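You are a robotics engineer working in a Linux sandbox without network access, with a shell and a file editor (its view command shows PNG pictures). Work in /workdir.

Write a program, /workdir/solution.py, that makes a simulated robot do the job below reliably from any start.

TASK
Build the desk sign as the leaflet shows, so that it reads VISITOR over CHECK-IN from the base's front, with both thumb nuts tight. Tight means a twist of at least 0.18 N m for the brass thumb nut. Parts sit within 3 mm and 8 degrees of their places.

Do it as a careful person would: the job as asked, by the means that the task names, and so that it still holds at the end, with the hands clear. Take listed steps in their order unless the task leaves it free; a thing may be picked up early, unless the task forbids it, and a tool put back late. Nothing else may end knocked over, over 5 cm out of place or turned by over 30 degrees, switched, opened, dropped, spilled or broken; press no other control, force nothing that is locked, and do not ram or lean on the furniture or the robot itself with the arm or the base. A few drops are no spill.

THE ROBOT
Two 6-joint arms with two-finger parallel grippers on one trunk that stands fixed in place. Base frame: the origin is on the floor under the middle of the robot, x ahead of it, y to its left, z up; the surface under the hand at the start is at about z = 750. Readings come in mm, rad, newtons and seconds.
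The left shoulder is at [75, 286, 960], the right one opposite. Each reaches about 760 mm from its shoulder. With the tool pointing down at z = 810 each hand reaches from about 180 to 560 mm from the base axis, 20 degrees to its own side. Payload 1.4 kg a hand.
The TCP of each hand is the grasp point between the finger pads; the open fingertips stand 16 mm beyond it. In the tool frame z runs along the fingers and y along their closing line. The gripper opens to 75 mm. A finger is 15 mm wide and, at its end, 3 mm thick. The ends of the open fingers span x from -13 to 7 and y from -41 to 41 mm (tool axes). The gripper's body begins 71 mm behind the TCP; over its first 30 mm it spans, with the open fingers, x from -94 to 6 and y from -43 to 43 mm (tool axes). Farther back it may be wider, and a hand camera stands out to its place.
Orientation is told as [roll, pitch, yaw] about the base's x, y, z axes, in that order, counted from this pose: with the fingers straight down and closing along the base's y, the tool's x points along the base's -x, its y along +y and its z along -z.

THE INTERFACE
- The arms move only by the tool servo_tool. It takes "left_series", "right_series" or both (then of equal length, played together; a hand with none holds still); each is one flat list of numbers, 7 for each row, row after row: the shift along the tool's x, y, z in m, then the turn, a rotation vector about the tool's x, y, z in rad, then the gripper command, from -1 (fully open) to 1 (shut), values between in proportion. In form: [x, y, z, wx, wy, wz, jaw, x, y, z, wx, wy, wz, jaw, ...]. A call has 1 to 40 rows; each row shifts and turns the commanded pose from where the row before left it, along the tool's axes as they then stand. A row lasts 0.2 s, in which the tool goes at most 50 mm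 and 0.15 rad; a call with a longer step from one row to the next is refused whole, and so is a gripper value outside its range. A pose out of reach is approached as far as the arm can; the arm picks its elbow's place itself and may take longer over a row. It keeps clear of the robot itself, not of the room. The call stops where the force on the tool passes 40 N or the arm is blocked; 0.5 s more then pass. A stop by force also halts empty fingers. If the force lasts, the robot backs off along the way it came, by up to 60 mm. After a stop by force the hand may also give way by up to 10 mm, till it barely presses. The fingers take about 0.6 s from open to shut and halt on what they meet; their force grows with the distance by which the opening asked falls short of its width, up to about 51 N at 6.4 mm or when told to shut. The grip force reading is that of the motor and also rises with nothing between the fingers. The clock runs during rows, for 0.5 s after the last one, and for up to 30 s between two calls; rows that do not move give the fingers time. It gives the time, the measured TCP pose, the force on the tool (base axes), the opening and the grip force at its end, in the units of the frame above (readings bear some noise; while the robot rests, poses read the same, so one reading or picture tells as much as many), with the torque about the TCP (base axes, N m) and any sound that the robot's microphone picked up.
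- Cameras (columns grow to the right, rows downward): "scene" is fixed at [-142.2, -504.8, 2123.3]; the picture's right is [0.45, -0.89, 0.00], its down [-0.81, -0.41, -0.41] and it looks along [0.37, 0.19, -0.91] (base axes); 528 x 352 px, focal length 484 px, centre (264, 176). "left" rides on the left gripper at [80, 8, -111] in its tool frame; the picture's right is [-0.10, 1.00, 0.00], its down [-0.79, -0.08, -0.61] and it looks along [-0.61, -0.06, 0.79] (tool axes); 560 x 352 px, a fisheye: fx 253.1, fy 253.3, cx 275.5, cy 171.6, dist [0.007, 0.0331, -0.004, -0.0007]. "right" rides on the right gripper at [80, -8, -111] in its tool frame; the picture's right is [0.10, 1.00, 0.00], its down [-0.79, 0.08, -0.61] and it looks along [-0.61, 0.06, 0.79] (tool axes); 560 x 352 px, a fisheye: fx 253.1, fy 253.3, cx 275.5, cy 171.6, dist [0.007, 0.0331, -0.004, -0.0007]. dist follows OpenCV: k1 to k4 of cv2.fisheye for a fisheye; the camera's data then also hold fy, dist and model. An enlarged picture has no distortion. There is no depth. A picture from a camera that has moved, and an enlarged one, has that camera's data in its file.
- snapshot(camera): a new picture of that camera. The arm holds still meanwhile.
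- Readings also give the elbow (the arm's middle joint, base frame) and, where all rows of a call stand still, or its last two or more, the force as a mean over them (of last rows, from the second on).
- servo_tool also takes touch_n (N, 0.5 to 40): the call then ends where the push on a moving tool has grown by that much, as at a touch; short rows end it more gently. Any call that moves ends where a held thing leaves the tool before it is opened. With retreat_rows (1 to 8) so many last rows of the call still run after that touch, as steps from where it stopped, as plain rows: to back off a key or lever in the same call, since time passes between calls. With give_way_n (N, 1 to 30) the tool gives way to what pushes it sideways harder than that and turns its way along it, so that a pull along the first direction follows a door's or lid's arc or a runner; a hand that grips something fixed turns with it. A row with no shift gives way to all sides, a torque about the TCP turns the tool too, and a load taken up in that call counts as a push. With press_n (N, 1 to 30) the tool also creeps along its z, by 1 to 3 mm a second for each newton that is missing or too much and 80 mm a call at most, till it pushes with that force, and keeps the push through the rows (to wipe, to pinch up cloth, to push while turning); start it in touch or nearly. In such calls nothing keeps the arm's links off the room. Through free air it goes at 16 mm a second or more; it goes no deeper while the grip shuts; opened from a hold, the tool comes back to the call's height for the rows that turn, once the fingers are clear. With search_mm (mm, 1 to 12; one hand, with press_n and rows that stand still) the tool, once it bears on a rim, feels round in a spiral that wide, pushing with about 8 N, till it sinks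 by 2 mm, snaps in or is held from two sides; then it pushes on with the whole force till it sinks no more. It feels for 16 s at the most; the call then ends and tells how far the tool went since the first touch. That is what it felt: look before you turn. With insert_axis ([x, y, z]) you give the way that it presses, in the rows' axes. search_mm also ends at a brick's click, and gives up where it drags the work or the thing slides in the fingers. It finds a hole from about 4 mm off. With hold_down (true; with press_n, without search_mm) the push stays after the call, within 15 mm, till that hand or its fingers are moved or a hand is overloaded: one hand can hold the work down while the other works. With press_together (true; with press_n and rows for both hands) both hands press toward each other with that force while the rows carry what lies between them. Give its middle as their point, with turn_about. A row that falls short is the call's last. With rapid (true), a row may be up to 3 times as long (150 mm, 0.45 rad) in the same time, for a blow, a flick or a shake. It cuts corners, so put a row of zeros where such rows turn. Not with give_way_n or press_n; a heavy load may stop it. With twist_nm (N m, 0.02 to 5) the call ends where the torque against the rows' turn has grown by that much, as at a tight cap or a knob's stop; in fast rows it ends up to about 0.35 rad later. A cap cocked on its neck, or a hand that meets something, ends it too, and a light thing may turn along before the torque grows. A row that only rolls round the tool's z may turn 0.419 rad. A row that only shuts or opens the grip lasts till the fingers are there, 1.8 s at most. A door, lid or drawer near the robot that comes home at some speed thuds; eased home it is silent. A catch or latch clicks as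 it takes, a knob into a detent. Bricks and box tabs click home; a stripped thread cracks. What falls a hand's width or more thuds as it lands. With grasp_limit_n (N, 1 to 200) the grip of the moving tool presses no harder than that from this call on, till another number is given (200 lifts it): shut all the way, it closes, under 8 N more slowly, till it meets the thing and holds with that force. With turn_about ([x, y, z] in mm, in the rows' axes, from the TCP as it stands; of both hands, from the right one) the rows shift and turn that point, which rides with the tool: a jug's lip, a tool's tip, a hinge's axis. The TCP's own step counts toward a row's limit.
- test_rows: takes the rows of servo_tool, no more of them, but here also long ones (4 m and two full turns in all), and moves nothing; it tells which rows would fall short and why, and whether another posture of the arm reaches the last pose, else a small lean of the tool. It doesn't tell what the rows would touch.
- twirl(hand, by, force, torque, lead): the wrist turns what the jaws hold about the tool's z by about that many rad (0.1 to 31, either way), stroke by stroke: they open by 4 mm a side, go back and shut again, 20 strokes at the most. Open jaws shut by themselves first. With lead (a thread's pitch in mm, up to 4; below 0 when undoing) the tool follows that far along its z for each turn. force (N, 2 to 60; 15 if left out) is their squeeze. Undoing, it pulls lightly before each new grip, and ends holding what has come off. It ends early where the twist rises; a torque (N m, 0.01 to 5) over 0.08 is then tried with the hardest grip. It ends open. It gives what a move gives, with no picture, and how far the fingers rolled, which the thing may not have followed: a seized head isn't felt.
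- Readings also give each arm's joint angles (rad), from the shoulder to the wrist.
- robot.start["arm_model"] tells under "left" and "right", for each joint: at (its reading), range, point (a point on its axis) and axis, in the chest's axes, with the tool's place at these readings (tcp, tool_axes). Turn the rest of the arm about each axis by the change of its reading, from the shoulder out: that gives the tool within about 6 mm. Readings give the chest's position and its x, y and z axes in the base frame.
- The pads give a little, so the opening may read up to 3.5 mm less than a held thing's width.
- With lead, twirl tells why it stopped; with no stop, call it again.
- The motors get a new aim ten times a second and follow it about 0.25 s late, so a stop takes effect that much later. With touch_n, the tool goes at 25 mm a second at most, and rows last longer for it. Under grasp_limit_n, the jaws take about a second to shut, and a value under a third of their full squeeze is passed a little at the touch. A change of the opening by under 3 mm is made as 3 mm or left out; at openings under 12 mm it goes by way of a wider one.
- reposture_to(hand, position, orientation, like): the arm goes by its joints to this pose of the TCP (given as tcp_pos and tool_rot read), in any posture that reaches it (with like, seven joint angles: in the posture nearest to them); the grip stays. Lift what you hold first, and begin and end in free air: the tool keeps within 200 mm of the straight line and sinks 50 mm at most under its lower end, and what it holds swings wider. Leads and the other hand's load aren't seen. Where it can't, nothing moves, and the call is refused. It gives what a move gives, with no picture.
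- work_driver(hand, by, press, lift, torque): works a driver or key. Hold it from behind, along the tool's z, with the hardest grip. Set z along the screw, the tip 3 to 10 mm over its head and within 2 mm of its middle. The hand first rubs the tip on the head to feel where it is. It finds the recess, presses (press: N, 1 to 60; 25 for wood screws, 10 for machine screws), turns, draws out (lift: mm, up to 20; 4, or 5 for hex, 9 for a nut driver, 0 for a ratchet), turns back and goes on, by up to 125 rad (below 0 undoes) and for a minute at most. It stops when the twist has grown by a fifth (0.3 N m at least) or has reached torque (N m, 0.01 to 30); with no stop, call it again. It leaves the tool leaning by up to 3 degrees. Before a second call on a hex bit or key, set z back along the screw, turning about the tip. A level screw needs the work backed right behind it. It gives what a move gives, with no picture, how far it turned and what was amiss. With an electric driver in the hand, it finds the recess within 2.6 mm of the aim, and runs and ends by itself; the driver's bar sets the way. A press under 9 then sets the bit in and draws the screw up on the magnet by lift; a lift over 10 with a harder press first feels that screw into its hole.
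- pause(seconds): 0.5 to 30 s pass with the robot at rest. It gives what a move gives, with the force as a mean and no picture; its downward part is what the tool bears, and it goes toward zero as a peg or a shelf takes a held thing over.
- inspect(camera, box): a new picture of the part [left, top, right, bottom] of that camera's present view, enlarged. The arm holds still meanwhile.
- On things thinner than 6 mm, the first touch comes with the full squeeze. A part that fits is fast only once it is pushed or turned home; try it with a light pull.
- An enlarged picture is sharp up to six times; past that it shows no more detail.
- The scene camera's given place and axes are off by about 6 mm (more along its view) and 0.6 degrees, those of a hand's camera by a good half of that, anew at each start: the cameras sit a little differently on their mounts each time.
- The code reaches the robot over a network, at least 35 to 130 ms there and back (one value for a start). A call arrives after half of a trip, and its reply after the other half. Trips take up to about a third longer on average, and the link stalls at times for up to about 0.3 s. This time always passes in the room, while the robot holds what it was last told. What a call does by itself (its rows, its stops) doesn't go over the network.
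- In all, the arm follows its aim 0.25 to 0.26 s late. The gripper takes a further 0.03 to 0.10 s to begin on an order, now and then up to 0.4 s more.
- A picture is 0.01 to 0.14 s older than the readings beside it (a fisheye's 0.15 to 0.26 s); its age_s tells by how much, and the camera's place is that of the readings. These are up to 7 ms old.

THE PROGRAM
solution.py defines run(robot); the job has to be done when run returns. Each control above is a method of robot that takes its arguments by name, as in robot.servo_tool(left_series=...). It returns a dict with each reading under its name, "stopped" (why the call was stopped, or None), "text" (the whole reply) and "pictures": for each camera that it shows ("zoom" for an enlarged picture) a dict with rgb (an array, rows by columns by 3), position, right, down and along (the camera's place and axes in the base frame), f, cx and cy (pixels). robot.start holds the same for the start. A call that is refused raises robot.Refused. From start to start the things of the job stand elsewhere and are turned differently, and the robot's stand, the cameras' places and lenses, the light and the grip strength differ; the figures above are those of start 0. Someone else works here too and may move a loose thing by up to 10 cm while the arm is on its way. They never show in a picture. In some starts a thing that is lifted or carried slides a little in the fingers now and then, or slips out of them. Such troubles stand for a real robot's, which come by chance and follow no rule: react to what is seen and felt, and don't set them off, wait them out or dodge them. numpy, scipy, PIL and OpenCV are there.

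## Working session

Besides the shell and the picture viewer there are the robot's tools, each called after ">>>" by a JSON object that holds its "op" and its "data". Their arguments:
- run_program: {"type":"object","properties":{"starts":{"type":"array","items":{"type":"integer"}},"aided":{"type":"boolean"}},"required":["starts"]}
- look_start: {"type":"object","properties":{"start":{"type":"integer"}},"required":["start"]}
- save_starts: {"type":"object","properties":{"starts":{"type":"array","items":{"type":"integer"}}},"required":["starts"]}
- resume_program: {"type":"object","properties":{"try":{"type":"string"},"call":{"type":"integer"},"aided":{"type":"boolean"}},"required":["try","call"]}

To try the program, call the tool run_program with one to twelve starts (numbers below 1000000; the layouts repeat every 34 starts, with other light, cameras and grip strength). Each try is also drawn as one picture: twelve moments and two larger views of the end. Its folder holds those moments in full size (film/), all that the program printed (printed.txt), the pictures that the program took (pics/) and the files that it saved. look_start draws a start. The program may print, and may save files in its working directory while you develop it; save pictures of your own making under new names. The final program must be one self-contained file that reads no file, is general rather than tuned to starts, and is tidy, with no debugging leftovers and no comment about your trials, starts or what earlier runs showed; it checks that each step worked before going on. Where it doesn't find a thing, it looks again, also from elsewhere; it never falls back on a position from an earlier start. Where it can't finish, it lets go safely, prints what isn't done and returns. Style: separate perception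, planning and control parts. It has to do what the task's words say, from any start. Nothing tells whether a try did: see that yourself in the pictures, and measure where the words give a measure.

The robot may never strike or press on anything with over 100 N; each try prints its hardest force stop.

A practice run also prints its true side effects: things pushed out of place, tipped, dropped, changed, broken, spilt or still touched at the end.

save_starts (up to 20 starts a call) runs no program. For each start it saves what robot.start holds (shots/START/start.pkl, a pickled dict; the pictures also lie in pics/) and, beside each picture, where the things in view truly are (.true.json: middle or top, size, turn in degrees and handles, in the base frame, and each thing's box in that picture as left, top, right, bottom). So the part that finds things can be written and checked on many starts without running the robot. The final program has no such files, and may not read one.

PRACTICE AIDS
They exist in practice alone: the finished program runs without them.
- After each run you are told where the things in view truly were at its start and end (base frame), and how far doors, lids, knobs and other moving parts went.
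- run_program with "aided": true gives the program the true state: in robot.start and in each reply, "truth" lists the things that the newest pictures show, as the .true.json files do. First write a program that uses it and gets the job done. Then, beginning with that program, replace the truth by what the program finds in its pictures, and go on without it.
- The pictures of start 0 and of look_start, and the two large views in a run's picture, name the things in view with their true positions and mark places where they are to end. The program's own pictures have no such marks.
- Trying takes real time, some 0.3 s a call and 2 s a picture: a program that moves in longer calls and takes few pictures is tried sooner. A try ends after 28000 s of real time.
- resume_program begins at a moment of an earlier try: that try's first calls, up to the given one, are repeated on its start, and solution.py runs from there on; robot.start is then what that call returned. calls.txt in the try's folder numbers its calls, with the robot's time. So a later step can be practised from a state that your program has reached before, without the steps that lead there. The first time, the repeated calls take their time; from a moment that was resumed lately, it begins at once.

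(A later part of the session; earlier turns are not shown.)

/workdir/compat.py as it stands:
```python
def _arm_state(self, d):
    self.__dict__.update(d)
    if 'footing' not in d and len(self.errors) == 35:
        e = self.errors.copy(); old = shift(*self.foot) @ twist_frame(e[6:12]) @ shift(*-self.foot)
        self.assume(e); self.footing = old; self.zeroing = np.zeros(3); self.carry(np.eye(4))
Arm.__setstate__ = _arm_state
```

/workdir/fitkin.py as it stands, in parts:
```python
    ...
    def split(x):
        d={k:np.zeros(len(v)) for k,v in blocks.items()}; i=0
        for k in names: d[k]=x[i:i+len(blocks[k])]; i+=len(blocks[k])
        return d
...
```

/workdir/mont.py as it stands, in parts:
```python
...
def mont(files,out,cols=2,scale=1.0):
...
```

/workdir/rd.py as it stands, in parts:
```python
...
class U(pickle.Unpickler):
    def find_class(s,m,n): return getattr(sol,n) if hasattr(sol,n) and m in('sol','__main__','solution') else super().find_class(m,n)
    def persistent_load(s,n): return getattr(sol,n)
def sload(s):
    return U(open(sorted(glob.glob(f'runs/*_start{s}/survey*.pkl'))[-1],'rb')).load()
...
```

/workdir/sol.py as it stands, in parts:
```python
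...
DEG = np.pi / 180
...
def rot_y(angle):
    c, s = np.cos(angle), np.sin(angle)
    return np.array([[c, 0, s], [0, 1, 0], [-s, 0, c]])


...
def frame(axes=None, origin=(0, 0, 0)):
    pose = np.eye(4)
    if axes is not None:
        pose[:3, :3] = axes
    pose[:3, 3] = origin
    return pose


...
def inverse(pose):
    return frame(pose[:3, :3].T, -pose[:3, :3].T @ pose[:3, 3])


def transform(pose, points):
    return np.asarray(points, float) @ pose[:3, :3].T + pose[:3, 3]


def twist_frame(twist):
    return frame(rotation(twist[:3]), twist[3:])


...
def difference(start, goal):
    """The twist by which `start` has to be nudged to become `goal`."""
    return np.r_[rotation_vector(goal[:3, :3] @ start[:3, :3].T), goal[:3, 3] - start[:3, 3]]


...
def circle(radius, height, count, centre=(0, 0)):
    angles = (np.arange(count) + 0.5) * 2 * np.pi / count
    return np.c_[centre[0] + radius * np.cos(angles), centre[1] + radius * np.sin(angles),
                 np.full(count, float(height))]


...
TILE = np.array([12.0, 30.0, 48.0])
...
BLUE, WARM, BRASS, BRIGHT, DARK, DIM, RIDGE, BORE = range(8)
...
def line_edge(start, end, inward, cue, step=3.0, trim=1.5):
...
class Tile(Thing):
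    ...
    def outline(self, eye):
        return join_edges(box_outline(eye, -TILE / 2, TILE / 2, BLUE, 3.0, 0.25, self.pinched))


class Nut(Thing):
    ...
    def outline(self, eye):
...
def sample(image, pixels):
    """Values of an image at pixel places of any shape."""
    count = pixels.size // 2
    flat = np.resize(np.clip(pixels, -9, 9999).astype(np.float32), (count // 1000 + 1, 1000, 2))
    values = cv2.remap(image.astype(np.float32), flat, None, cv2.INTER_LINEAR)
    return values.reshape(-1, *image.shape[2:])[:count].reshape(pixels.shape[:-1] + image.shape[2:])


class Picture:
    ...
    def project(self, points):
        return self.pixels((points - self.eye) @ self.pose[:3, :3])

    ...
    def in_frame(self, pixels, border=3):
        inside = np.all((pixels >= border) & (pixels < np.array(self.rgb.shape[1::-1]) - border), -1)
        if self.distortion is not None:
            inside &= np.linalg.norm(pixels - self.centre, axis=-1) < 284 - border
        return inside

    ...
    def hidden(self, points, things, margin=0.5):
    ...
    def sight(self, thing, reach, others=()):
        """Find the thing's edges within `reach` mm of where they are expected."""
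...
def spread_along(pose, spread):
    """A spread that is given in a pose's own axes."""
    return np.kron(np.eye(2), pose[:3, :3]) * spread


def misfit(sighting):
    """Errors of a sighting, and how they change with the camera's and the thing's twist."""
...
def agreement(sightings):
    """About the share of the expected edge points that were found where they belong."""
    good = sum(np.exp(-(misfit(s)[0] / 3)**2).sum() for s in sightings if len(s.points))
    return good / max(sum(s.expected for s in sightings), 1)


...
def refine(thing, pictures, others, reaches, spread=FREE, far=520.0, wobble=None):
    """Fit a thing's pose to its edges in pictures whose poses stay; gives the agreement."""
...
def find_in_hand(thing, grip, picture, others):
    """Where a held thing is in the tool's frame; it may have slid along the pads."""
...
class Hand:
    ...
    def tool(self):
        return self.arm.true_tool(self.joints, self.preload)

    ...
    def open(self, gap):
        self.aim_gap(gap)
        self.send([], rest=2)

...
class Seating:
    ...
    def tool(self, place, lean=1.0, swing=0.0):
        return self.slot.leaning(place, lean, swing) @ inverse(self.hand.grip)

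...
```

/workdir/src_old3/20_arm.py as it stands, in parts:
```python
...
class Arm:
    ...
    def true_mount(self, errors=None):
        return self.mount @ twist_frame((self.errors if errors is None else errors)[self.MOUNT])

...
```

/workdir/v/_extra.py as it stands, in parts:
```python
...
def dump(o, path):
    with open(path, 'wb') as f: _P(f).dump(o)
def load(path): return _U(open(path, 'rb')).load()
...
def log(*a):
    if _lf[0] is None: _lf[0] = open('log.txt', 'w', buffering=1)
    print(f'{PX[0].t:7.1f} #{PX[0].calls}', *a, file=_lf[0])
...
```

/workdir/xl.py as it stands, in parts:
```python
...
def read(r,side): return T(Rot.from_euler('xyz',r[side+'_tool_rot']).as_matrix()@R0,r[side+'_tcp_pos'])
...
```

View /workdir/v/b.png

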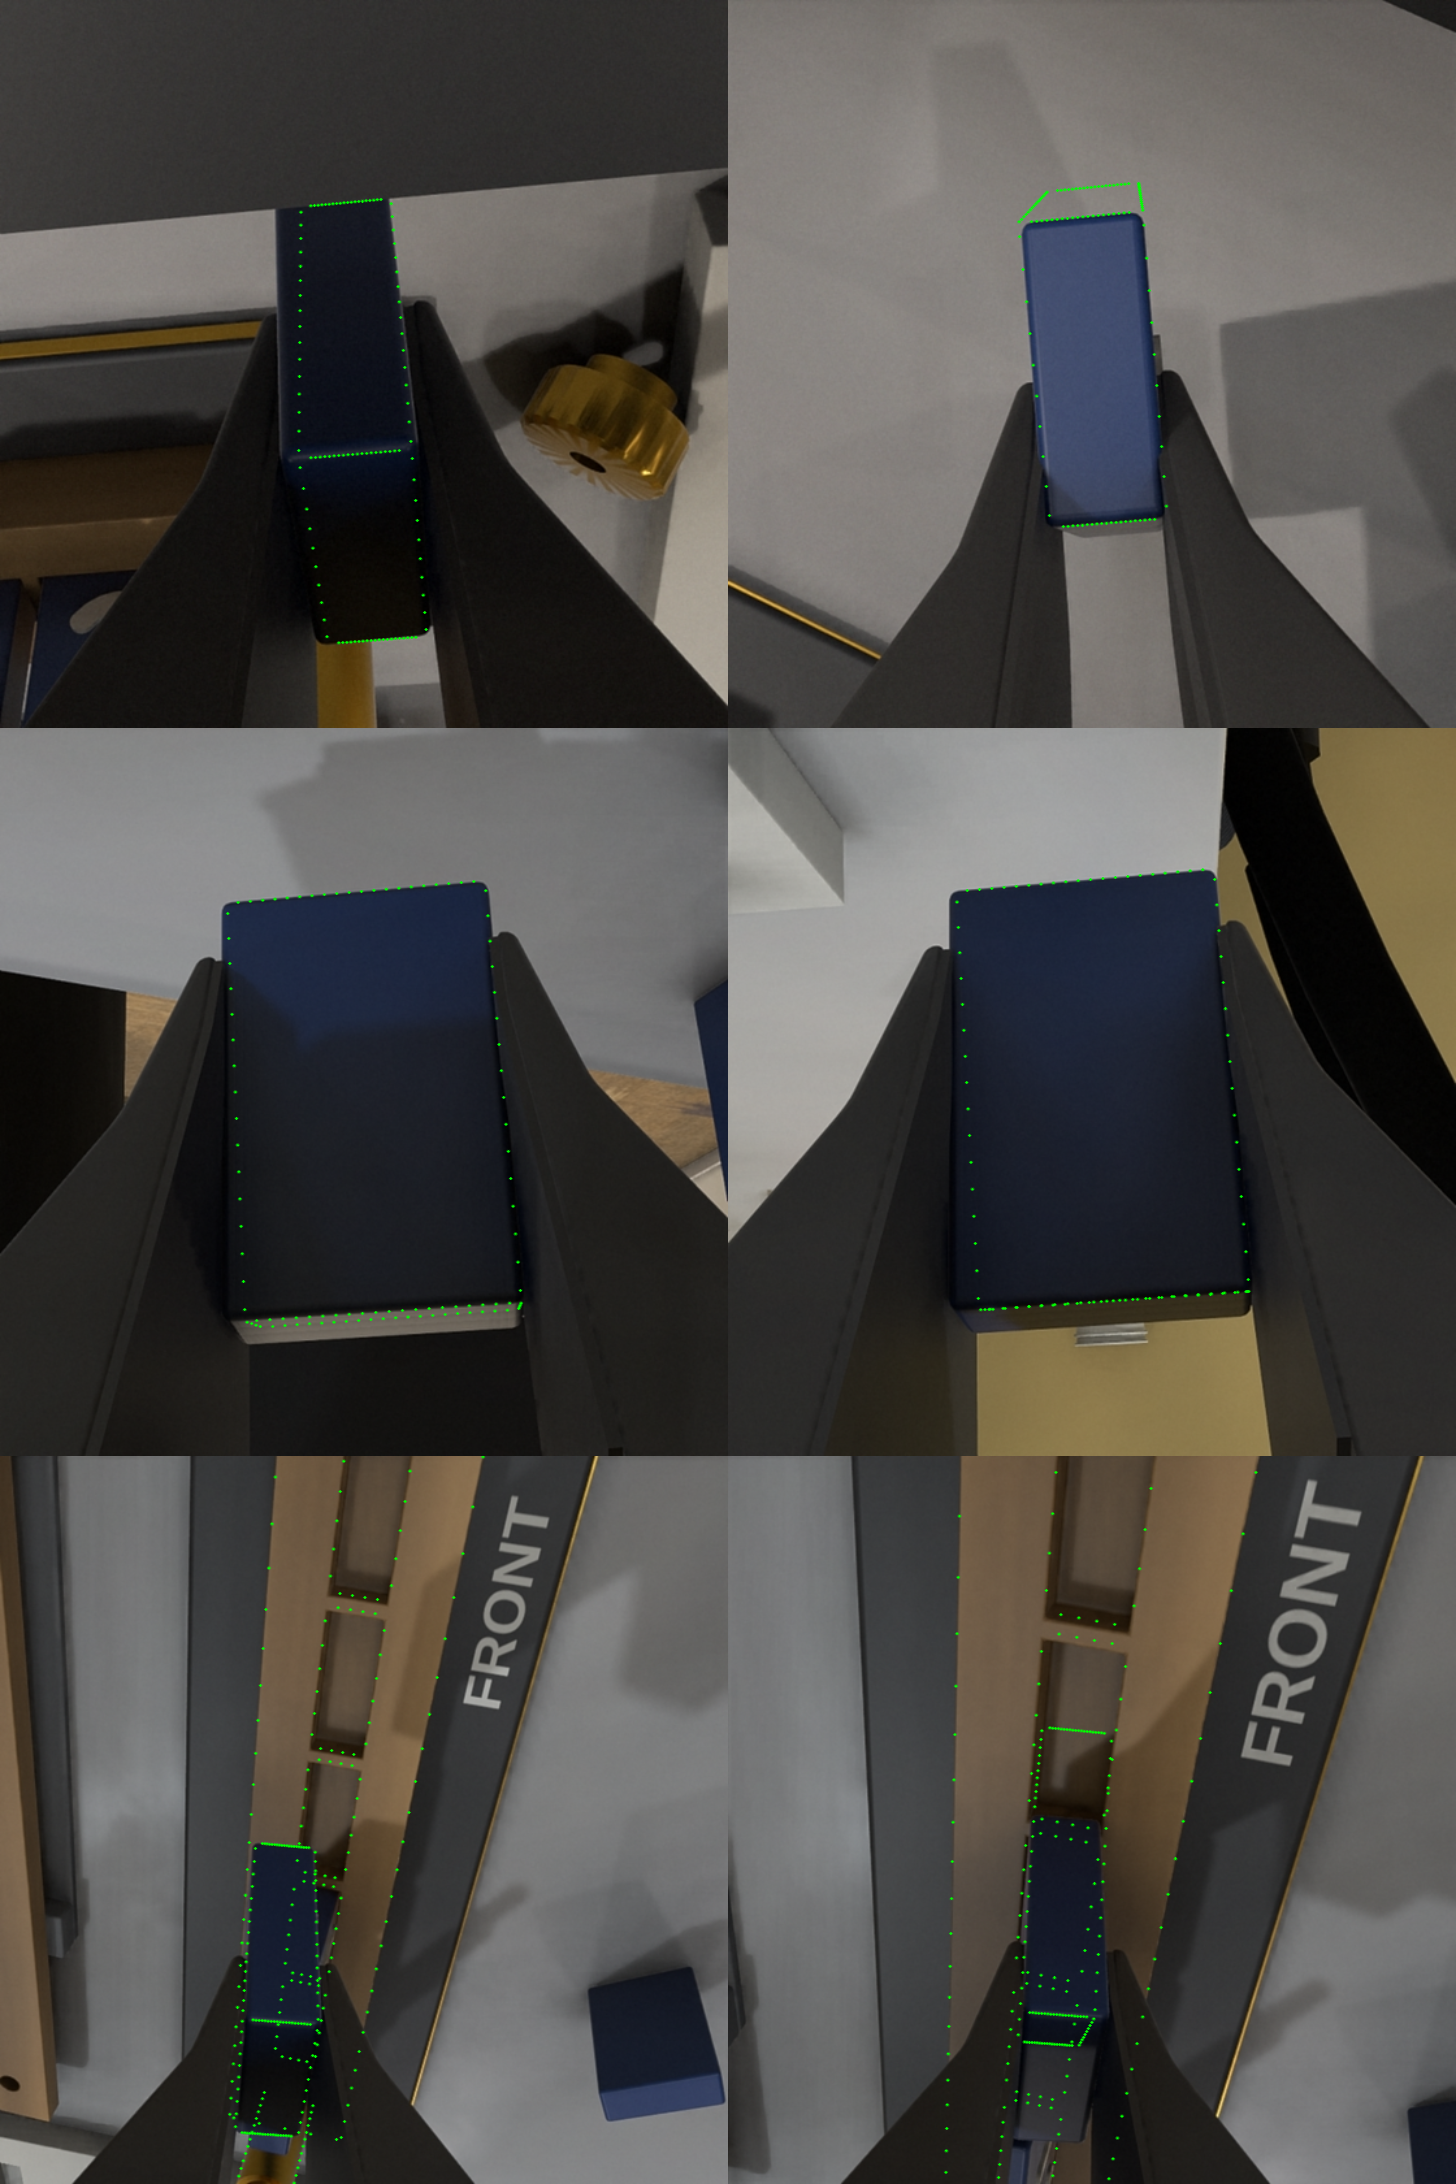

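```bash
cd /workdir && ls runs/*/k*_hand.pkl | cut -d/ -f2 | sort | uniq -c | tr '\n' ' '; du -sh runs; df -h /workdir | tail -1; cat > q17.py <<'E'
from rd import *
import collections
rows=[]
for f in sorted(glob.glob('runs/*/k*_hand.pkl')):
    try: th,grip,p,others=U(open(f,'rb')).load()
    except Exception as e: print(f,e); continue
    try: g=find_in_hand(th,grip,p,others); fit=agreement([p.sight(th,1,others)])
    except Trouble: g=grip; fit=0
    d=difference(grip,g); rows.append((f,type(th).__name__,th.pinched,len(others),fit,d[1]/DEG,d[3],d[5]))
pickle.dump(rows,open('v/ih.pkl','wb'))
for k,c in collections.Counter((r[1],r[2],r[3]) for r in rows).items():
    a=np.array([r[4:] for r in rows if (r[1],r[2],r[3])==k]); print(k,c,'fit pct',np.percentile(a[:,0],[5,25,50]).round(2),'abs 50/90',np.percentile(np.abs(a[:,1:]),[50,90],axis=0).round(1).tolist(),'big',(np.abs(a[:,1:]).max(1)>4).sum())
for r in rows:
    if max(map(abs,r[5:]))>4 or r[4]<.6: print(r[0][5:],*r[1:4],np.round(r[4:],2))
E
time python q17.py
```

```text
     29 025_start29      55 025_start3      35 025_start31      31 025_start32       1 030_start32      36 032_start29      36 032_start3      39 032_start31      28 032_start32      28 032_start34      27 032_start39      26 033_start39 3.9G	runs
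/dev/vda        252G  6.5G   75G   8% /
('Tile', 0, 0) 70 fit pct [0.66 0.82 0.9 ] abs 50/90 [[1.1, 1.3, 1.3], [2.0, 4.2, 2.5]] big 12
('Tile', 0, 1) 260 fit pct [0.7  0.79 0.85] abs 50/90 [[0.5, 0.8, 0.6], [1.5, 2.2, 2.3]] big 12
('Tile', 1, 0) 27 fit pct [0.   0.   0.79] abs 50/90 [[0.3, 0.2, 0.4], [2.6, 1.8, 2.2]] big 3
('Tile', 2, 0) 1 fit pct [0.94 0.94 0.94] abs 50/90 [[0.7, 0.1, 1.1], [0.7, 0.1, 1.1]] big 0
('Rail', 0, 0) 10 fit pct [0.69 0.76 0.78] abs 50/90 [[0.2, 0.5, 0.3], [0.5, 1.1, 1.7]] big 0
('Nut', 1, 0) 3 fit pct [0.66 0.69 0.73] abs 50/90 [[0.6, 0.6, 0.9], [0.6, 2.1, 1.1]] big 0
025_start29/k0131_hand.pkl Tile 0 1 [ 0.84 19.14  1.21  9.46]
025_start29/k0301_hand.pkl Tile 1 0 [  0.34 -15.32  -1.92  -8.09]
025_start29/k0303_hand.pkl Tile 1 0 [0. 0. 0. 0.]
025_start29/k0308_hand.pkl Tile 1 0 [0. 0. 0. 0.]
025_start29/k0313_hand.pkl Tile 1 0 [0. 0. 0. 0.]
025_start29/k0318_hand.pkl Tile 1 0 [0. 0. 0. 0.]
025_start29/k0323_hand.pkl Tile 1 0 [0. 0. 0. 0.]
025_start29/k0328_hand.pkl Tile 1 0 [0. 0. 0. 0.]
025_start29/k0333_hand.pkl Tile 1 0 [0. 0. 0. 0.]
025_start29/k0338_hand.pkl Tile 1 0 [0. 0. 0. 0.]
025_start29/k0343_hand.pkl Tile 1 0 [0. 0. 0. 0.]
025_start29/k0348_hand.pkl Tile 1 0 [0. 0. 0. 0.]
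025_start3/k0522_hand.pkl Tile 0 1 [ 0.85  2.96  4.88 -4.89]
025_start3/k0556_hand.pkl Tile 0 1 [ 0.86  1.04 -1.96  5.07]
025_start3/k0670_hand.pkl Tile 0 1 [ 0.84  3.18  5.07 -5.26]
025_start31/k0198_hand.pkl Tile 0 0 [ 0.44  0.28  0.34 -0.11]
025_start31/k0370_hand.pkl Tile 0 0 [0.53 2.13 0.18 0.97]
025_start31/k0551_hand.pkl Tile 0 1 [ 0.67  1.25 -4.61  4.64]
025_start31/k0560_hand.pkl Tile 0 1 [ 0.88  2.08  4.31 -4.54]
025_start31/k0570_hand.pkl Tile 0 1 [ 0.89  1.74  4.   -4.26]
025_start32/k0269_hand.pkl Tile 0 0 [ 0.83 -1.06 -4.92 -0.6 ]
030_start32/k0131_hand.pkl Tile 0 1 [  0.94 -12.79  -1.53  -5.18]
032_start29/k0134_hand.pkl Tile 0 1 [ 0.84 19.33  0.84  9.65]
032_start3/k0152_hand.pkl Tile 1 0 [ 0.81 10.7  -7.78  7.78]
032_start3/k0222_hand.pkl Tile 0 1 [ 0.72 33.46  6.64 14.84]
032_start3/k0344_hand.pkl Tile 0 0 [ 0.83  5.23  2.41 -2.02]
032_start3/k0346_hand.pkl Tile 0 0 [ 0.82 -5.78 -3.28  1.8 ]
032_start31/k0098_hand.pkl Tile 0 1 [ 0.83 10.51  0.12  4.89]
032_start31/k0197_hand.pkl Tile 0 0 [  0.89  -6.45 -16.17  15.77]
032_start31/k0211_hand.pkl Tile 0 1 [  0.77 -23.86 -11.04  -0.77]
032_start31/k0216_hand.pkl Tile 0 0 [  0.95 -15.88   7.32  -2.53]
032_start31/k0342_hand.pkl Tile 0 0 [  0.88  -5.5  -15.39  11.76]
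032_start31/k0391_hand.pkl Tile 0 0 [ 0.48 19.27  5.26  4.45]
032_start32/k0114_hand.pkl Tile 0 0 [ 0.9   1.16 -4.09  2.52]
032_start32/k0215_hand.pkl Tile 0 0 [ 0.91 -0.09  0.54 -4.79]
032_start39/k0217_hand.pkl Tile 0 0 [ 0.76  0.77 -5.13  2.55]
033_start39/k0462_hand.pkl Tile 0 0 [ 0.92 -0.11 -4.5   0.78]
033_start39/k0564_hand.pkl Tile 0 0 [ 0.93  0.91 -4.15  0.43]
033_start39/k0604_hand.pkl Tile 1 0 [ 0.97 -1.84 -4.99 -1.32]
real	0m43.190s
user	0m41.933s
sys	0m0.732s
```

```bash
cd /workdir && cat > q18.py <<'E'
from rd import *
def view(f,g=None,size=(240,400)):
    th,grip,p,others=U(open(f,'rb')).load()
    if g is None:
        try: g=find_in_hand(th,grip,p,others)
        except Trouble: g=grip
    th.pose=p.tool@grip; uv=p.project(th.corners); c=(uv.min(0)+uv.max(0))/2; k=size[1]/(np.ptp(uv,axis=0)[1]*1.5+20); k=min(k,size[0]/(np.ptp(uv,axis=0)[0]*1.2))
    M=np.array([[k,0,size[0]/2-k*c[0]],[0,k,size[1]/2-k*c[1]]])
    im=cv2.warpAffine((255*(p.rgb[...,::-1]/255.)**.6).astype('u1'),M,size,flags=cv2.INTER_CUBIC)
    for gg,col in ((grip,(0,0,255)),(g,(0,255,0))):
        th.pose=p.tool@gg; e=th.outline(transform(inverse(th.pose),p.eye))
        pts=p.project(transform(th.pose,e.points))[::2]
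        for q in pts@M[:,:2].T+M[:,2]:
            if np.abs(q).max()<2000: cv2.circle(im,tuple(int(round(v*16)) for v in q),12,col,-1,cv2.LINE_AA,4)
    d=difference(grip,g)
    cv2.putText(im,f[5:].replace('_start','/').replace('_hand.pkl',''),(2,12),0,.42,(0,255,255)); cv2.putText(im,f'{d[1]/DEG:.1f} {d[3]:.1f} {d[5]:.1f}',(2,26),0,.42,(0,255,255))
    return im
if __name__=='__main__':
    fs=sys.argv[1:]
    if not fs:
        rows=pickle.load(open('v/ih.pkl','rb')); fs=[r[0] for r in rows if (max(map(abs,r[5:]))>4 or r[4]<.6) and r[4]>0]
    mont([view(f) for f in fs],'v/b.png',8)
E
python q18.py
```

```text
(no output)
```

View /workdir/v/b.png

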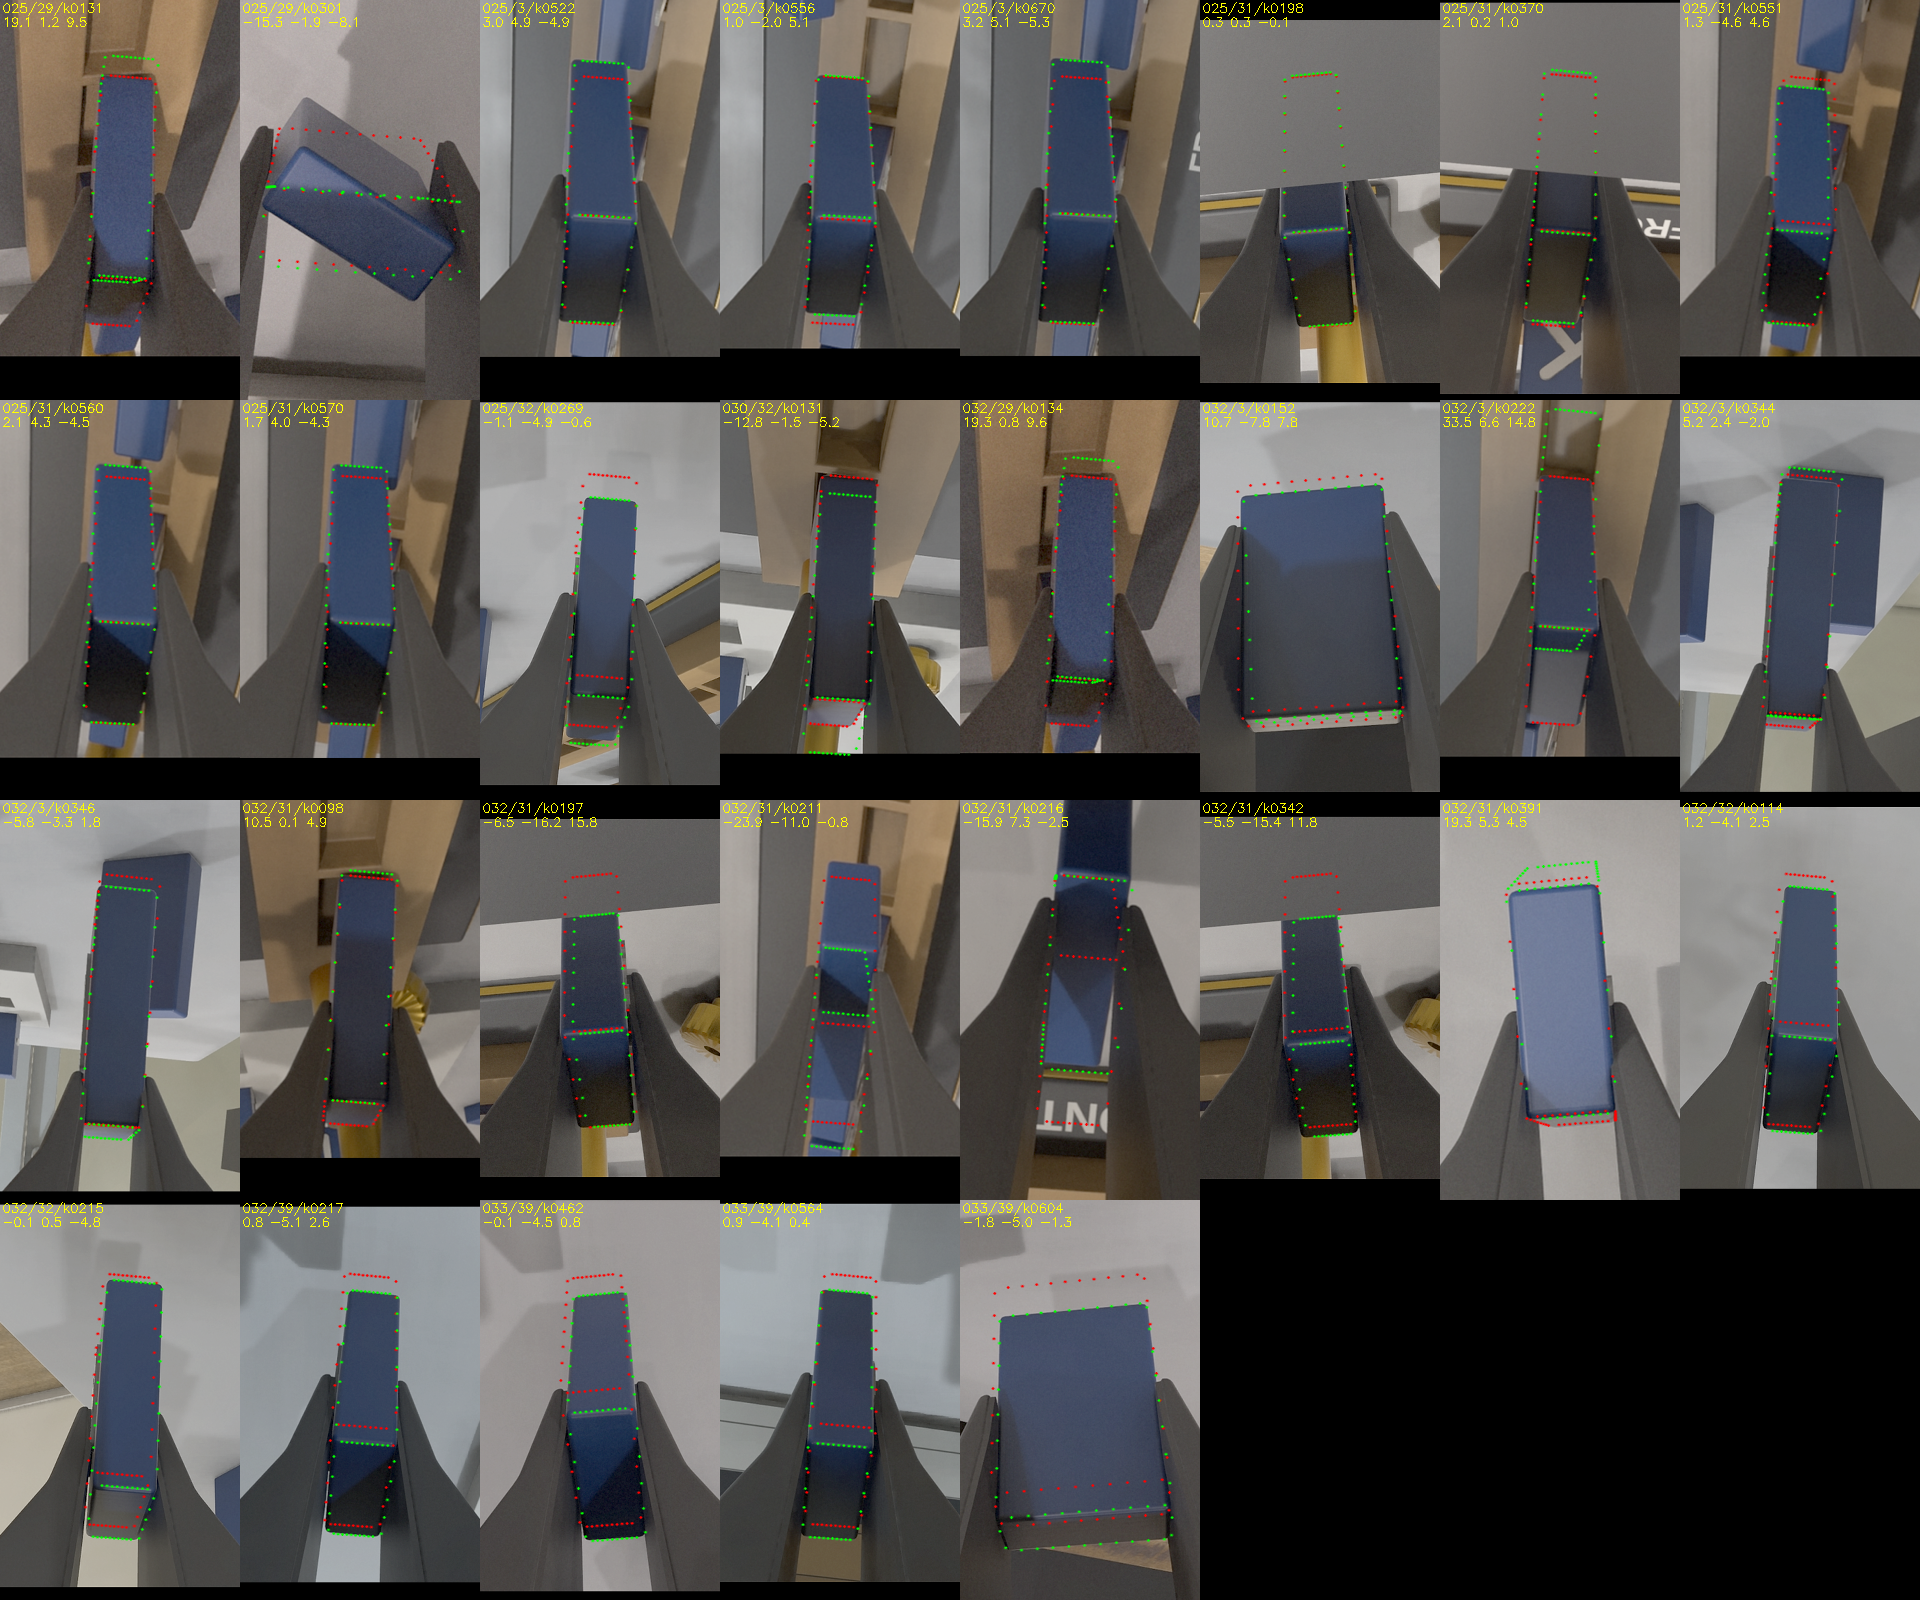

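```bash
cd /workdir && cat > ihb.py <<'E'
# benchmark set for the in-hand fit
from rd import *
FALSE='025_start29/k0131 030_start32/k0131 032_start29/k0134 032_start3/k0152 032_start3/k0222 032_start31/k0098 032_start31/k0197 032_start31/k0342 032_start31/k0391 032_start3/k0344'.split()
SKIP='025_start29/k03 032_start31/k0211 032_start31/k0216 032_start3/k0154 032_start3/k0156 032_start3/k0346 032_start31/k0100 032_start29/k0136 025_start29/k0133'.split()
out=[]; stands={}
for f in sorted(glob.glob('runs/*/k*_hand.pkl')):
    if any(s in f for s in SKIP): continue
    th,grip,p,others=U(open(f,'rb')).load()
    if not isinstance(th,Tile): continue
    s=int(f.split('_start')[1].split('/')[0])
    if s not in stands: stands[s]=[t for t in sload(s)['scene'].fixtures if isinstance(t,Stand)]
    others=others+stands[s]
    if any(k in f for k in FALSE):
        th.pose=p.tool@grip; refine(th,[p],others,(3,2,1),spread_along(p.tool,np.r_[.05*DEG,.5*DEG,.05*DEG,1,.15,1])); g=inverse(p.tool)@th.pose
    else: g=find_in_hand(th,grip,p,others)
    p.masks={}; out.append((f,th,grip,g,p,others))
pickle.dump(out,open('v/ihb.pkl','wb')); print(len(out))
E
python ihb.py; cat > q19.py <<'E'
from rd import *
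from q18 import view
B=pickle.load(open('v/ihb.pkl','rb'))
exec(open('ihb.py').read().split('out=[]')[0])
ims=[]
for f,th,grip,g,p,others in B:
    th.pose=p.tool@g; s=p.sight(th,1,others); a=agreement([s])
    if any(k in f for k in FALSE) or a<.62: ims.append(view(f,g)); print(f,round(a,2),s.expected,len(s.points))
mont(ims,'v/b.png',8)
E
python q19.py
```

```text
342
runs/025_start29/k0127_hand.pkl 0.61 79 51
runs/025_start29/k0131_hand.pkl 0.69 67 53
runs/030_start32/k0131_hand.pkl 0.63 47 31
runs/032_start29/k0134_hand.pkl 0.66 66 52
runs/032_start3/k0152_hand.pkl 0.68 60 41
runs/032_start3/k0222_hand.pkl 0.64 67 47
runs/032_start3/k0344_hand.pkl 0.79 89 76
runs/032_start31/k0098_hand.pkl 0.65 94 71
runs/032_start31/k0197_hand.pkl 0.85 58 51
runs/032_start31/k0342_hand.pkl 0.82 56 51
runs/032_start31/k0391_hand.pkl 0.92 76 73
```

View /workdir/v/b.png

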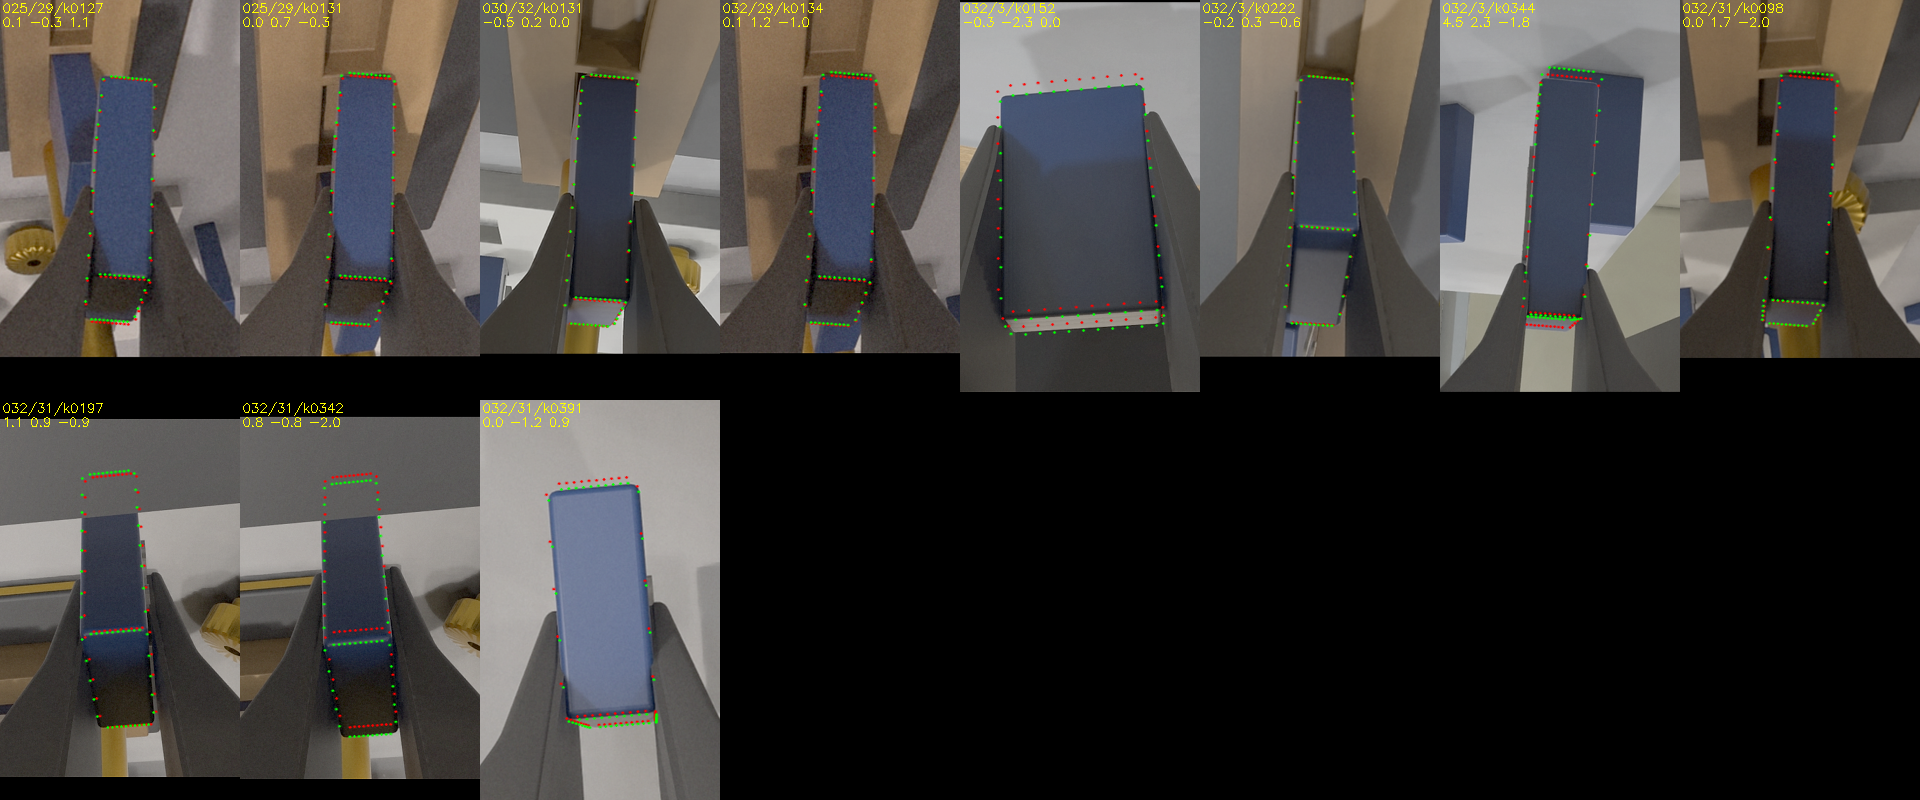

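```bash
cd /workdir && cat > ih2.py <<'E'
from rd import *
P=dict(k=0.6,s0=0.06,top=3.0,low=-1.0,reg=0.15,std=0.5,st=1.5,sa=1.5,sx=3.0,bright=0.25)
STEP=0.25
def strip(tile, grip, picture, others):
    eye = picture.arm.true_mount[:3, 3]
    middle = complex(*(grip[:3, 3] - eye)[::2])
    rows = middle * np.exp(1j * np.arange(-60, 60, STEP) / abs(middle))
    ys = np.linspace(-0.28, 0.28, 7) * TILE[tile.pinched] + grip[1, 3]
    local = np.stack(np.broadcast_arrays(rows.real[:, None] + eye[0], ys, rows.imag[:, None] + eye[2]), -1)
    points = transform(picture.tool, local); pixels = picture.project(points)
    seen = picture.in_frame(pixels).all(1) & ~picture.hidden(points[:, 3], others, 2.0)
    logs = sample(picture.logs(), pixels)
    slopes = ndimage.gaussian_filter1d(logs, 0.4 / STEP, axis=0, order=1) / STEP
    sharp = np.linalg.norm(slopes.mean(1), axis=1) - P['std'] * np.linalg.norm(slopes.std(1), axis=1)
    peaks = np.where(sharp == ndimage.maximum_filter1d(sharp, 5), np.log(np.maximum(sharp, 1e-3) / P['s0']) * 2, -9)
    edge = ndimage.grey_dilation(np.clip(peaks, -9, P['top']), structure=-(np.arange(-6, 7) * STEP / 0.6)**2)
    edge = np.maximum(edge, P['low']) * seen
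    colour = np.median(logs, 1)
    blue = colour @ CUE_WEIGHTS[BLUE]
    inside = np.clip(blue / 0.3, -1, 1) * seen * STEP * P['reg']
    return middle, edge, inside
def slid(tile, grip, picture, others):
    eye = picture.arm.true_mount[:3, 3]
    middle, edge, inside = strip(tile, grip, picture, others)
    corners = transform(grip, tile.solids[0].corners); corners = corners[np.argsort(corners[:, 1])[:4]]
    turn, across, along = np.meshgrid(np.arange(-40, 40.1, 1.0), np.arange(-20, 20.1, 0.4), np.arange(-15, 15.1, 1), indexing='ij', sparse=True)
    move = (along + 1j * across) * middle / abs(middle)
    spots = (corners[:, 0] + 1j * corners[:, 2]) * np.exp(1j * turn * DEG)[..., None] + move[..., None] - complex(*eye[::2])
    rows = np.clip(np.rint((np.angle(spots / middle) * abs(middle) + 60) / STEP).astype(int), 0, len(edge) - 1)
    first, last = rows.min(-1), rows.max(-1); ridge = np.take_along_axis(rows, np.abs(spots).argmin(-1)[..., None], -1)[..., 0]
    apart = np.minimum(ridge - first, last - ridge) * STEP > 1.3
    area = np.cumsum(inside)
    score = edge[first] + edge[last] + apart * edge[ridge] + area[last] - area[first]
    score = score - P['k'] * (np.log1p((turn / P['st'])**2) + np.log1p((along / P['sa'])**2) + np.log1p((across / P['sx'])**2))
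    i, j, k = np.unravel_index(score.argmax(), score.shape); m = move[0, j, k]
    return frame(rot_y(-turn[i, 0, 0] * DEG), (m.real, 0, m.imag)) @ grip, score.max()
def new(th, grip, p, others):
    g, sc = slid(th, grip, p, others); th.pose = p.tool @ g
    fit = refine(th, [p], others, (1, 1), spread_along(p.tool, np.r_[.05*DEG, .5*DEG, .05*DEG, .5, .15, .5]))
    return inverse(p.tool) @ th.pose, fit
def old(th, grip, p, others):
    try: return find_in_hand(th, grip, p, others), 1
    except Trouble: return grip, 0
def err(th,a,b):
    c=th.solids[0].corners; return np.linalg.norm(transform(a,c)-transform(b,c),axis=1).max()
B=pickle.load(open('v/ihb.pkl','rb'))
def bench(fn,every=1,modes=('real','down','big'),show=0):
    rng=np.random.default_rng(1); out={}
    for mode in modes:
        es=[]; fs=[]
        for n,(f,th,grip,g,p,others) in enumerate(B):
            if n%every: continue
            if mode=='real': g0=grip
            elif mode=='down': g0=inverse(frame(rot_y(rng.normal(0,2)*DEG),(rng.normal(0,1.5),0,rng.uniform(2,8))))@g
            else: g0=inverse(frame(rot_y(rng.normal(0,12)*DEG),(rng.normal(0,3),0,rng.uniform(0,10))))@g
            r,fit=fn(th,g0,p,others); es.append(err(th,r,g)); fs.append(fit); p.masks={}
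            if show and mode=='real' and es[-1]>show: d=difference(grip,r); t=difference(grip,g); print(f,round(es[-1],1),'fit',round(fit,2),'got',np.round([d[1]/DEG,d[3],d[5]],1),'ref',np.round([t[1]/DEG,t[3],t[5]],1))
        es=np.array(es); print(mode,'median',np.median(es).round(2),'>2',(es>2).mean().round(3),'>4',(es>4).mean().round(3),'>8',(es>8).mean().round(3),'fit5%',np.percentile(fs,5).round(2),flush=True)
if __name__=='__main__':
    import time; t=time.time(); bench(new,1,('real',),3); print(time.time()-t); bench(new,2,('down','big')); print('old'); bench(old,3)
E
python ih2.py
```

```text
runs/025_start3/k0265_hand.pkl 12.9 fit 0.41 got [-0.3  1.  -8.5] ref [ 1.3 -3.5  2.9]
runs/025_start3/k0378_hand.pkl 3.7 fit 0.65 got [-0.2  1.5 -2.4] ref [0.1 0.1 0.9]
runs/025_start3/k0383_hand.pkl 4.1 fit 0.74 got [-2.5 -2.9  2.5] ref [-1.5 -0.5 -0.3]
runs/025_start3/k0517_hand.pkl 31.0 fit 0.62 got [28.7 14.4  0. ] ref [-1.1 -2.1  2.1]
runs/025_start3/k0550_hand.pkl 5.1 fit 0.68 got [ 0.1 -0.3  0.5] ref [-0.7  1.5 -3.9]
runs/025_start3/k0629_hand.pkl 4.3 fit 0.78 got [-7.4 -2.2  0.5] ref [-1.  -1.4  1.6]
runs/025_start3/k0665_hand.pkl 30.3 fit 0.41 got [27.4 14.6 -0.7] ref [-0.9 -1.9  2.1]
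runs/025_start31/k0179_hand.pkl 4.3 fit 0.61 got [ 0.2 -1.4  1.9] ref [ 0.2  1.3 -1.5]
runs/025_start31/k0296_hand.pkl 5.1 fit 0.62 got [-0.4  1.1 -3.3] ref [ 1.  -0.9  0.6]
runs/025_start31/k0555_hand.pkl 18.9 fit 0.39 got [ 8.7 10.3 -7.8] ref [-0.1 -1.   1.4]
runs/025_start31/k0560_hand.pkl 4.9 fit 0.66 got [ 3.4  2.4 -0.7] ref [ 2.1  4.3 -4.5]
runs/025_start31/k0640_hand.pkl 8.8 fit 0.44 got [-3.2  4.4  3.3] ref [ 0.6 -1.  -1.6]
runs/032_start29/k0210_hand.pkl 8.7 fit 0.68 got [ 1.   5.4 -5.2] ref [-0.8 -0.1  0.3]
runs/032_start29/k0361_hand.pkl 3.0 fit 0.86 got [-0.6 -0.8  0.1] ref [ 1.1 -2.2  1.8]
runs/032_start3/k0096_hand.pkl 5.0 fit 0.43 got [-4.9 -1.6 -0.6] ref [ 0.1  0.9 -0.9]
runs/032_start3/k0344_hand.pkl 5.8 fit 0.84 got [-0.4 -0.8 -0.4] ref [ 4.5  2.3 -1.8]
runs/032_start3/k0392_hand.pkl 13.3 fit 0.18 got [ 3.  -5.9 11. ] ref [ 0.3 -0.2  0.4]
runs/032_start3/k0410_hand.pkl 13.1 fit 0.59 got [  1.1   5.7 -10. ] ref [ 0.1 -3.1 -0.9]
runs/032_start31/k0079_hand.pkl 4.2 fit 0.77 got [-0.9  0.1 -0.8] ref [ 1.2 -1.9  1.8]
runs/032_start31/k0136_hand.pkl 3.7 fit 0.69 got [ 0.1 -1.2  1.5] ref [ 1.9  0.5 -0.8]
runs/032_start31/k0477_hand.pkl 4.5 fit 0.77 got [-0.1  0.1 -0.3] ref [-1.2  1.9 -3.9]
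runs/032_start32/k0127_hand.pkl 12.9 fit 0.62 got [ 1.6  6.2 -5.9] ref [ 1.3 -2.2  3.6]
runs/032_start32/k0339_hand.pkl 6.4 fit 0.47 got [-3.6  0.7 -5. ] ref [0.3 0.1 0. ]
runs/032_start34/k0131_hand.pkl 5.6 fit 0.65 got [-0.3 -2.4  2.9] ref [ 0.4  1.1 -1.1]
runs/032_start34/k0168_hand.pkl 3.4 fit 0.67 got [ 0.6 -0.1  0. ] ref [ 2.3  1.6 -2. ]
runs/032_start34/k0389_hand.pkl 4.2 fit 0.66 got [-0.6  1.3 -2.9] ref [ 0.6 -0.4  0.4]
runs/032_start39/k0099_hand.pkl 6.8 fit 0.69 got [0.5 5.8 3.6] ref [ 0.2  1.1 -1.2]
runs/032_start39/k0135_hand.pkl 3.8 fit 0.48 got [4.3 2.1 1.1] ref [-0.   0.8 -0.8]
runs/032_start39/k0297_hand.pkl 3.6 fit 0.92 got [-0.7 -0.1  0.2] ref [ 2.  -1.6  1.9]
runs/032_start39/k0317_hand.pkl 3.1 fit 0.9 got [ 0.2 -1.4  1.5] ref [ 2.1  0.  -0.1]
runs/033_start39/k0500_hand.pkl 9.4 fit 0.53 got [ 0.5  3.1 -5.6] ref [ 0.8 -0.8  2.9]
runs/033_start39/k0522_hand.pkl 3.1 fit 0.78 got [-0.5  0.2 -2.4] ref [-1.  -0.9  0.3]
runs/033_start39/k0581_hand.pkl 8.4 fit 0.57 got [-1.4  2.  -4.7] ref [ 0.9 -1.4  1.8]
real median 0.68 >2 0.167 >4 0.073 >8 0.032 fit5% 0.62
32.07649302482605
down median 2.05 >2 0.509 >4 0.357 >8 0.129 fit5% 0.47
big median 4.7 >2 0.591 >4 0.532 >8 0.339 fit5% 0.41
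old
real median 0.0 >2 0.0 >4 0.0 >8 0.0 fit5% 1.0
down median 0.42 >2 0.202 >4 0.123 >8 0.088 fit5% 1.0
big median 0.42 >2 0.263 >4 0.184 >8 0.096 fit5% 1.0
```

```bash
cd /workdir && cat > ih3.py <<'E'
# precompute candidate fits for the selection study
from ih2 import *
import sol as S, itertools, sys
GRAZE=float(sys.argv[1])
_bo=S.box_outline
def box_outline(eye, low, high, cue, step, bevel=0.0, pinched=None):
    if pinched is None: return _bo(eye, low, high, cue, step, bevel)
    bounds, axes, parts = np.array([low, high], float), np.eye(3), []
    facing = np.array([bounds[0]-eye, eye-bounds[1]]) > GRAZE*np.linalg.norm(eye)
    for a, b, c in ((0, 1, 2), (0, 2, 1), (1, 2, 0)):
        for i, j in itertools.product((0, 1), (0, 1)):
            faces = int(facing[i, a]) + facing[j, b]
            if faces == 1 or (faces == 2 and c == pinched):
                inward = (1 - 2 * i) * axes[a] + (1 - 2 * j) * axes[b]
                corner = bounds[i, a] * axes[a] + bounds[j, b] * axes[b] + bevel * inward
                style = (DIM if faces == 1 else RIDGE, np.ptp(bounds[:, c]) / 20) if c == pinched else (cue, step)
                parts.append(line_edge(*corner + bounds[:, c, None] * axes[c], inward, *style))
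    return parts
def box_outline2(eye, low, high, cue, step, bevel=0.0, pinched=None):
    if pinched is None: return _bo(eye, low, high, cue, step, bevel)
    bounds, axes, parts = np.array([low, high], float), np.eye(3), []
    facing = np.array([bounds[0]-eye, eye-bounds[1]]) > GRAZE*np.linalg.norm(eye)*(np.arange(3)!=pinched)
    for a, b, c in ((0, 1, 2), (0, 2, 1), (1, 2, 0)):
        for i, j in itertools.product((0, 1), (0, 1)):
            faces = int(facing[i, a]) + facing[j, b]
            if faces == 1 or (faces == 2 and c == pinched):
                inward = (1 - 2 * i) * axes[a] + (1 - 2 * j) * axes[b]
                corner = bounds[i, a] * axes[a] + bounds[j, b] * axes[b] + bevel * inward
                style = (DIM if faces == 1 else RIDGE, np.ptp(bounds[:, c]) / 20) if c == pinched else (cue, step)
                parts.append(line_edge(*corner + bounds[:, c, None] * axes[c], inward, *style))
    return parts
S.box_outline=box_outline2
def cands(th,grip,p,others,g):
    out=[]
    def fit_from(slide, reaches, scale):
        th.pose = p.tool @ twist_frame(slide) @ grip
        turn, aside = th.slack
        refine(th, [p], others, reaches, spread_along(p.tool, np.r_[turn, scale * DEG, turn, scale, aside, scale]))
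        s=p.sight(th,1,others); r=inverse(p.tool)@th.pose; d=difference(grip,r)
        pts=transform(th.pose,np.random.default_rng(0).uniform(-1,1,(200,3))*TILE/2*np.where(np.arange(3)==th.pinched,.5,.95))
        px=p.project(pts); ok=p.in_frame(px)&~p.hidden(pts,others); c=sample(L,px)[ok]@CUE_WEIGHTS[BLUE]
        e=np.exp(-(misfit(s)[0]/3)**2) if len(s.points) else np.zeros(0)
        side=np.abs(np.abs(s.points[:,th.pinched])-TILE[th.pinched]/2)<.5 if len(s.points) else np.zeros(0,bool)
        out.append((err(th,r,g),e.sum(),s.expected,d[1]/DEG,d[3],d[5],(c>.2).mean() if len(c) else 0,(c<-.15).mean() if len(c) else 0,e[side].sum()))
    L=p.logs()
    fit_from(np.zeros(6),(3,2,1),1.)
    for turn in (0,-15,15):
        for x,z in ((0,0),(-6,0),(6,0),(0,-6),(0,6),(0,12)): fit_from(np.array([0,turn*DEG,0,x,0,z]),(6,3,2,1),3.)
    return np.array(out)
rng=np.random.default_rng(1); R={}
exec(open('ihb.py').read().split('out=[]')[0])
for mode,every in (('real',1),('down',3),('big',4)):
    R[mode]=[]
    for n,(f,th,grip,g,p,others) in enumerate(B):
        if n%every: continue
        if mode=='real': g0=grip
        elif mode=='down': g0=inverse(frame(rot_y(rng.normal(0,2)*DEG),(rng.normal(0,1.5),0,rng.uniform(2,8))))@g
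        else: g0=inverse(frame(rot_y(rng.normal(0,12)*DEG),(rng.normal(0,3),0,rng.uniform(0,10))))@g
        R[mode].append(cands(th,g0,p,others,g)); p.masks={}
    R[mode]=np.array(R[mode])
pickle.dump(R,open(f'v/ih3_{GRAZE}.pkl','wb'))
E
export OMP_NUM_THREADS=1; (time python ih3.py 0.0) 2>&1 | tail -4 & (python ih3.py 0.15) & wait
```

```text
real	5m55.499s
user	5m50.144s
sys	0m2.093s
```

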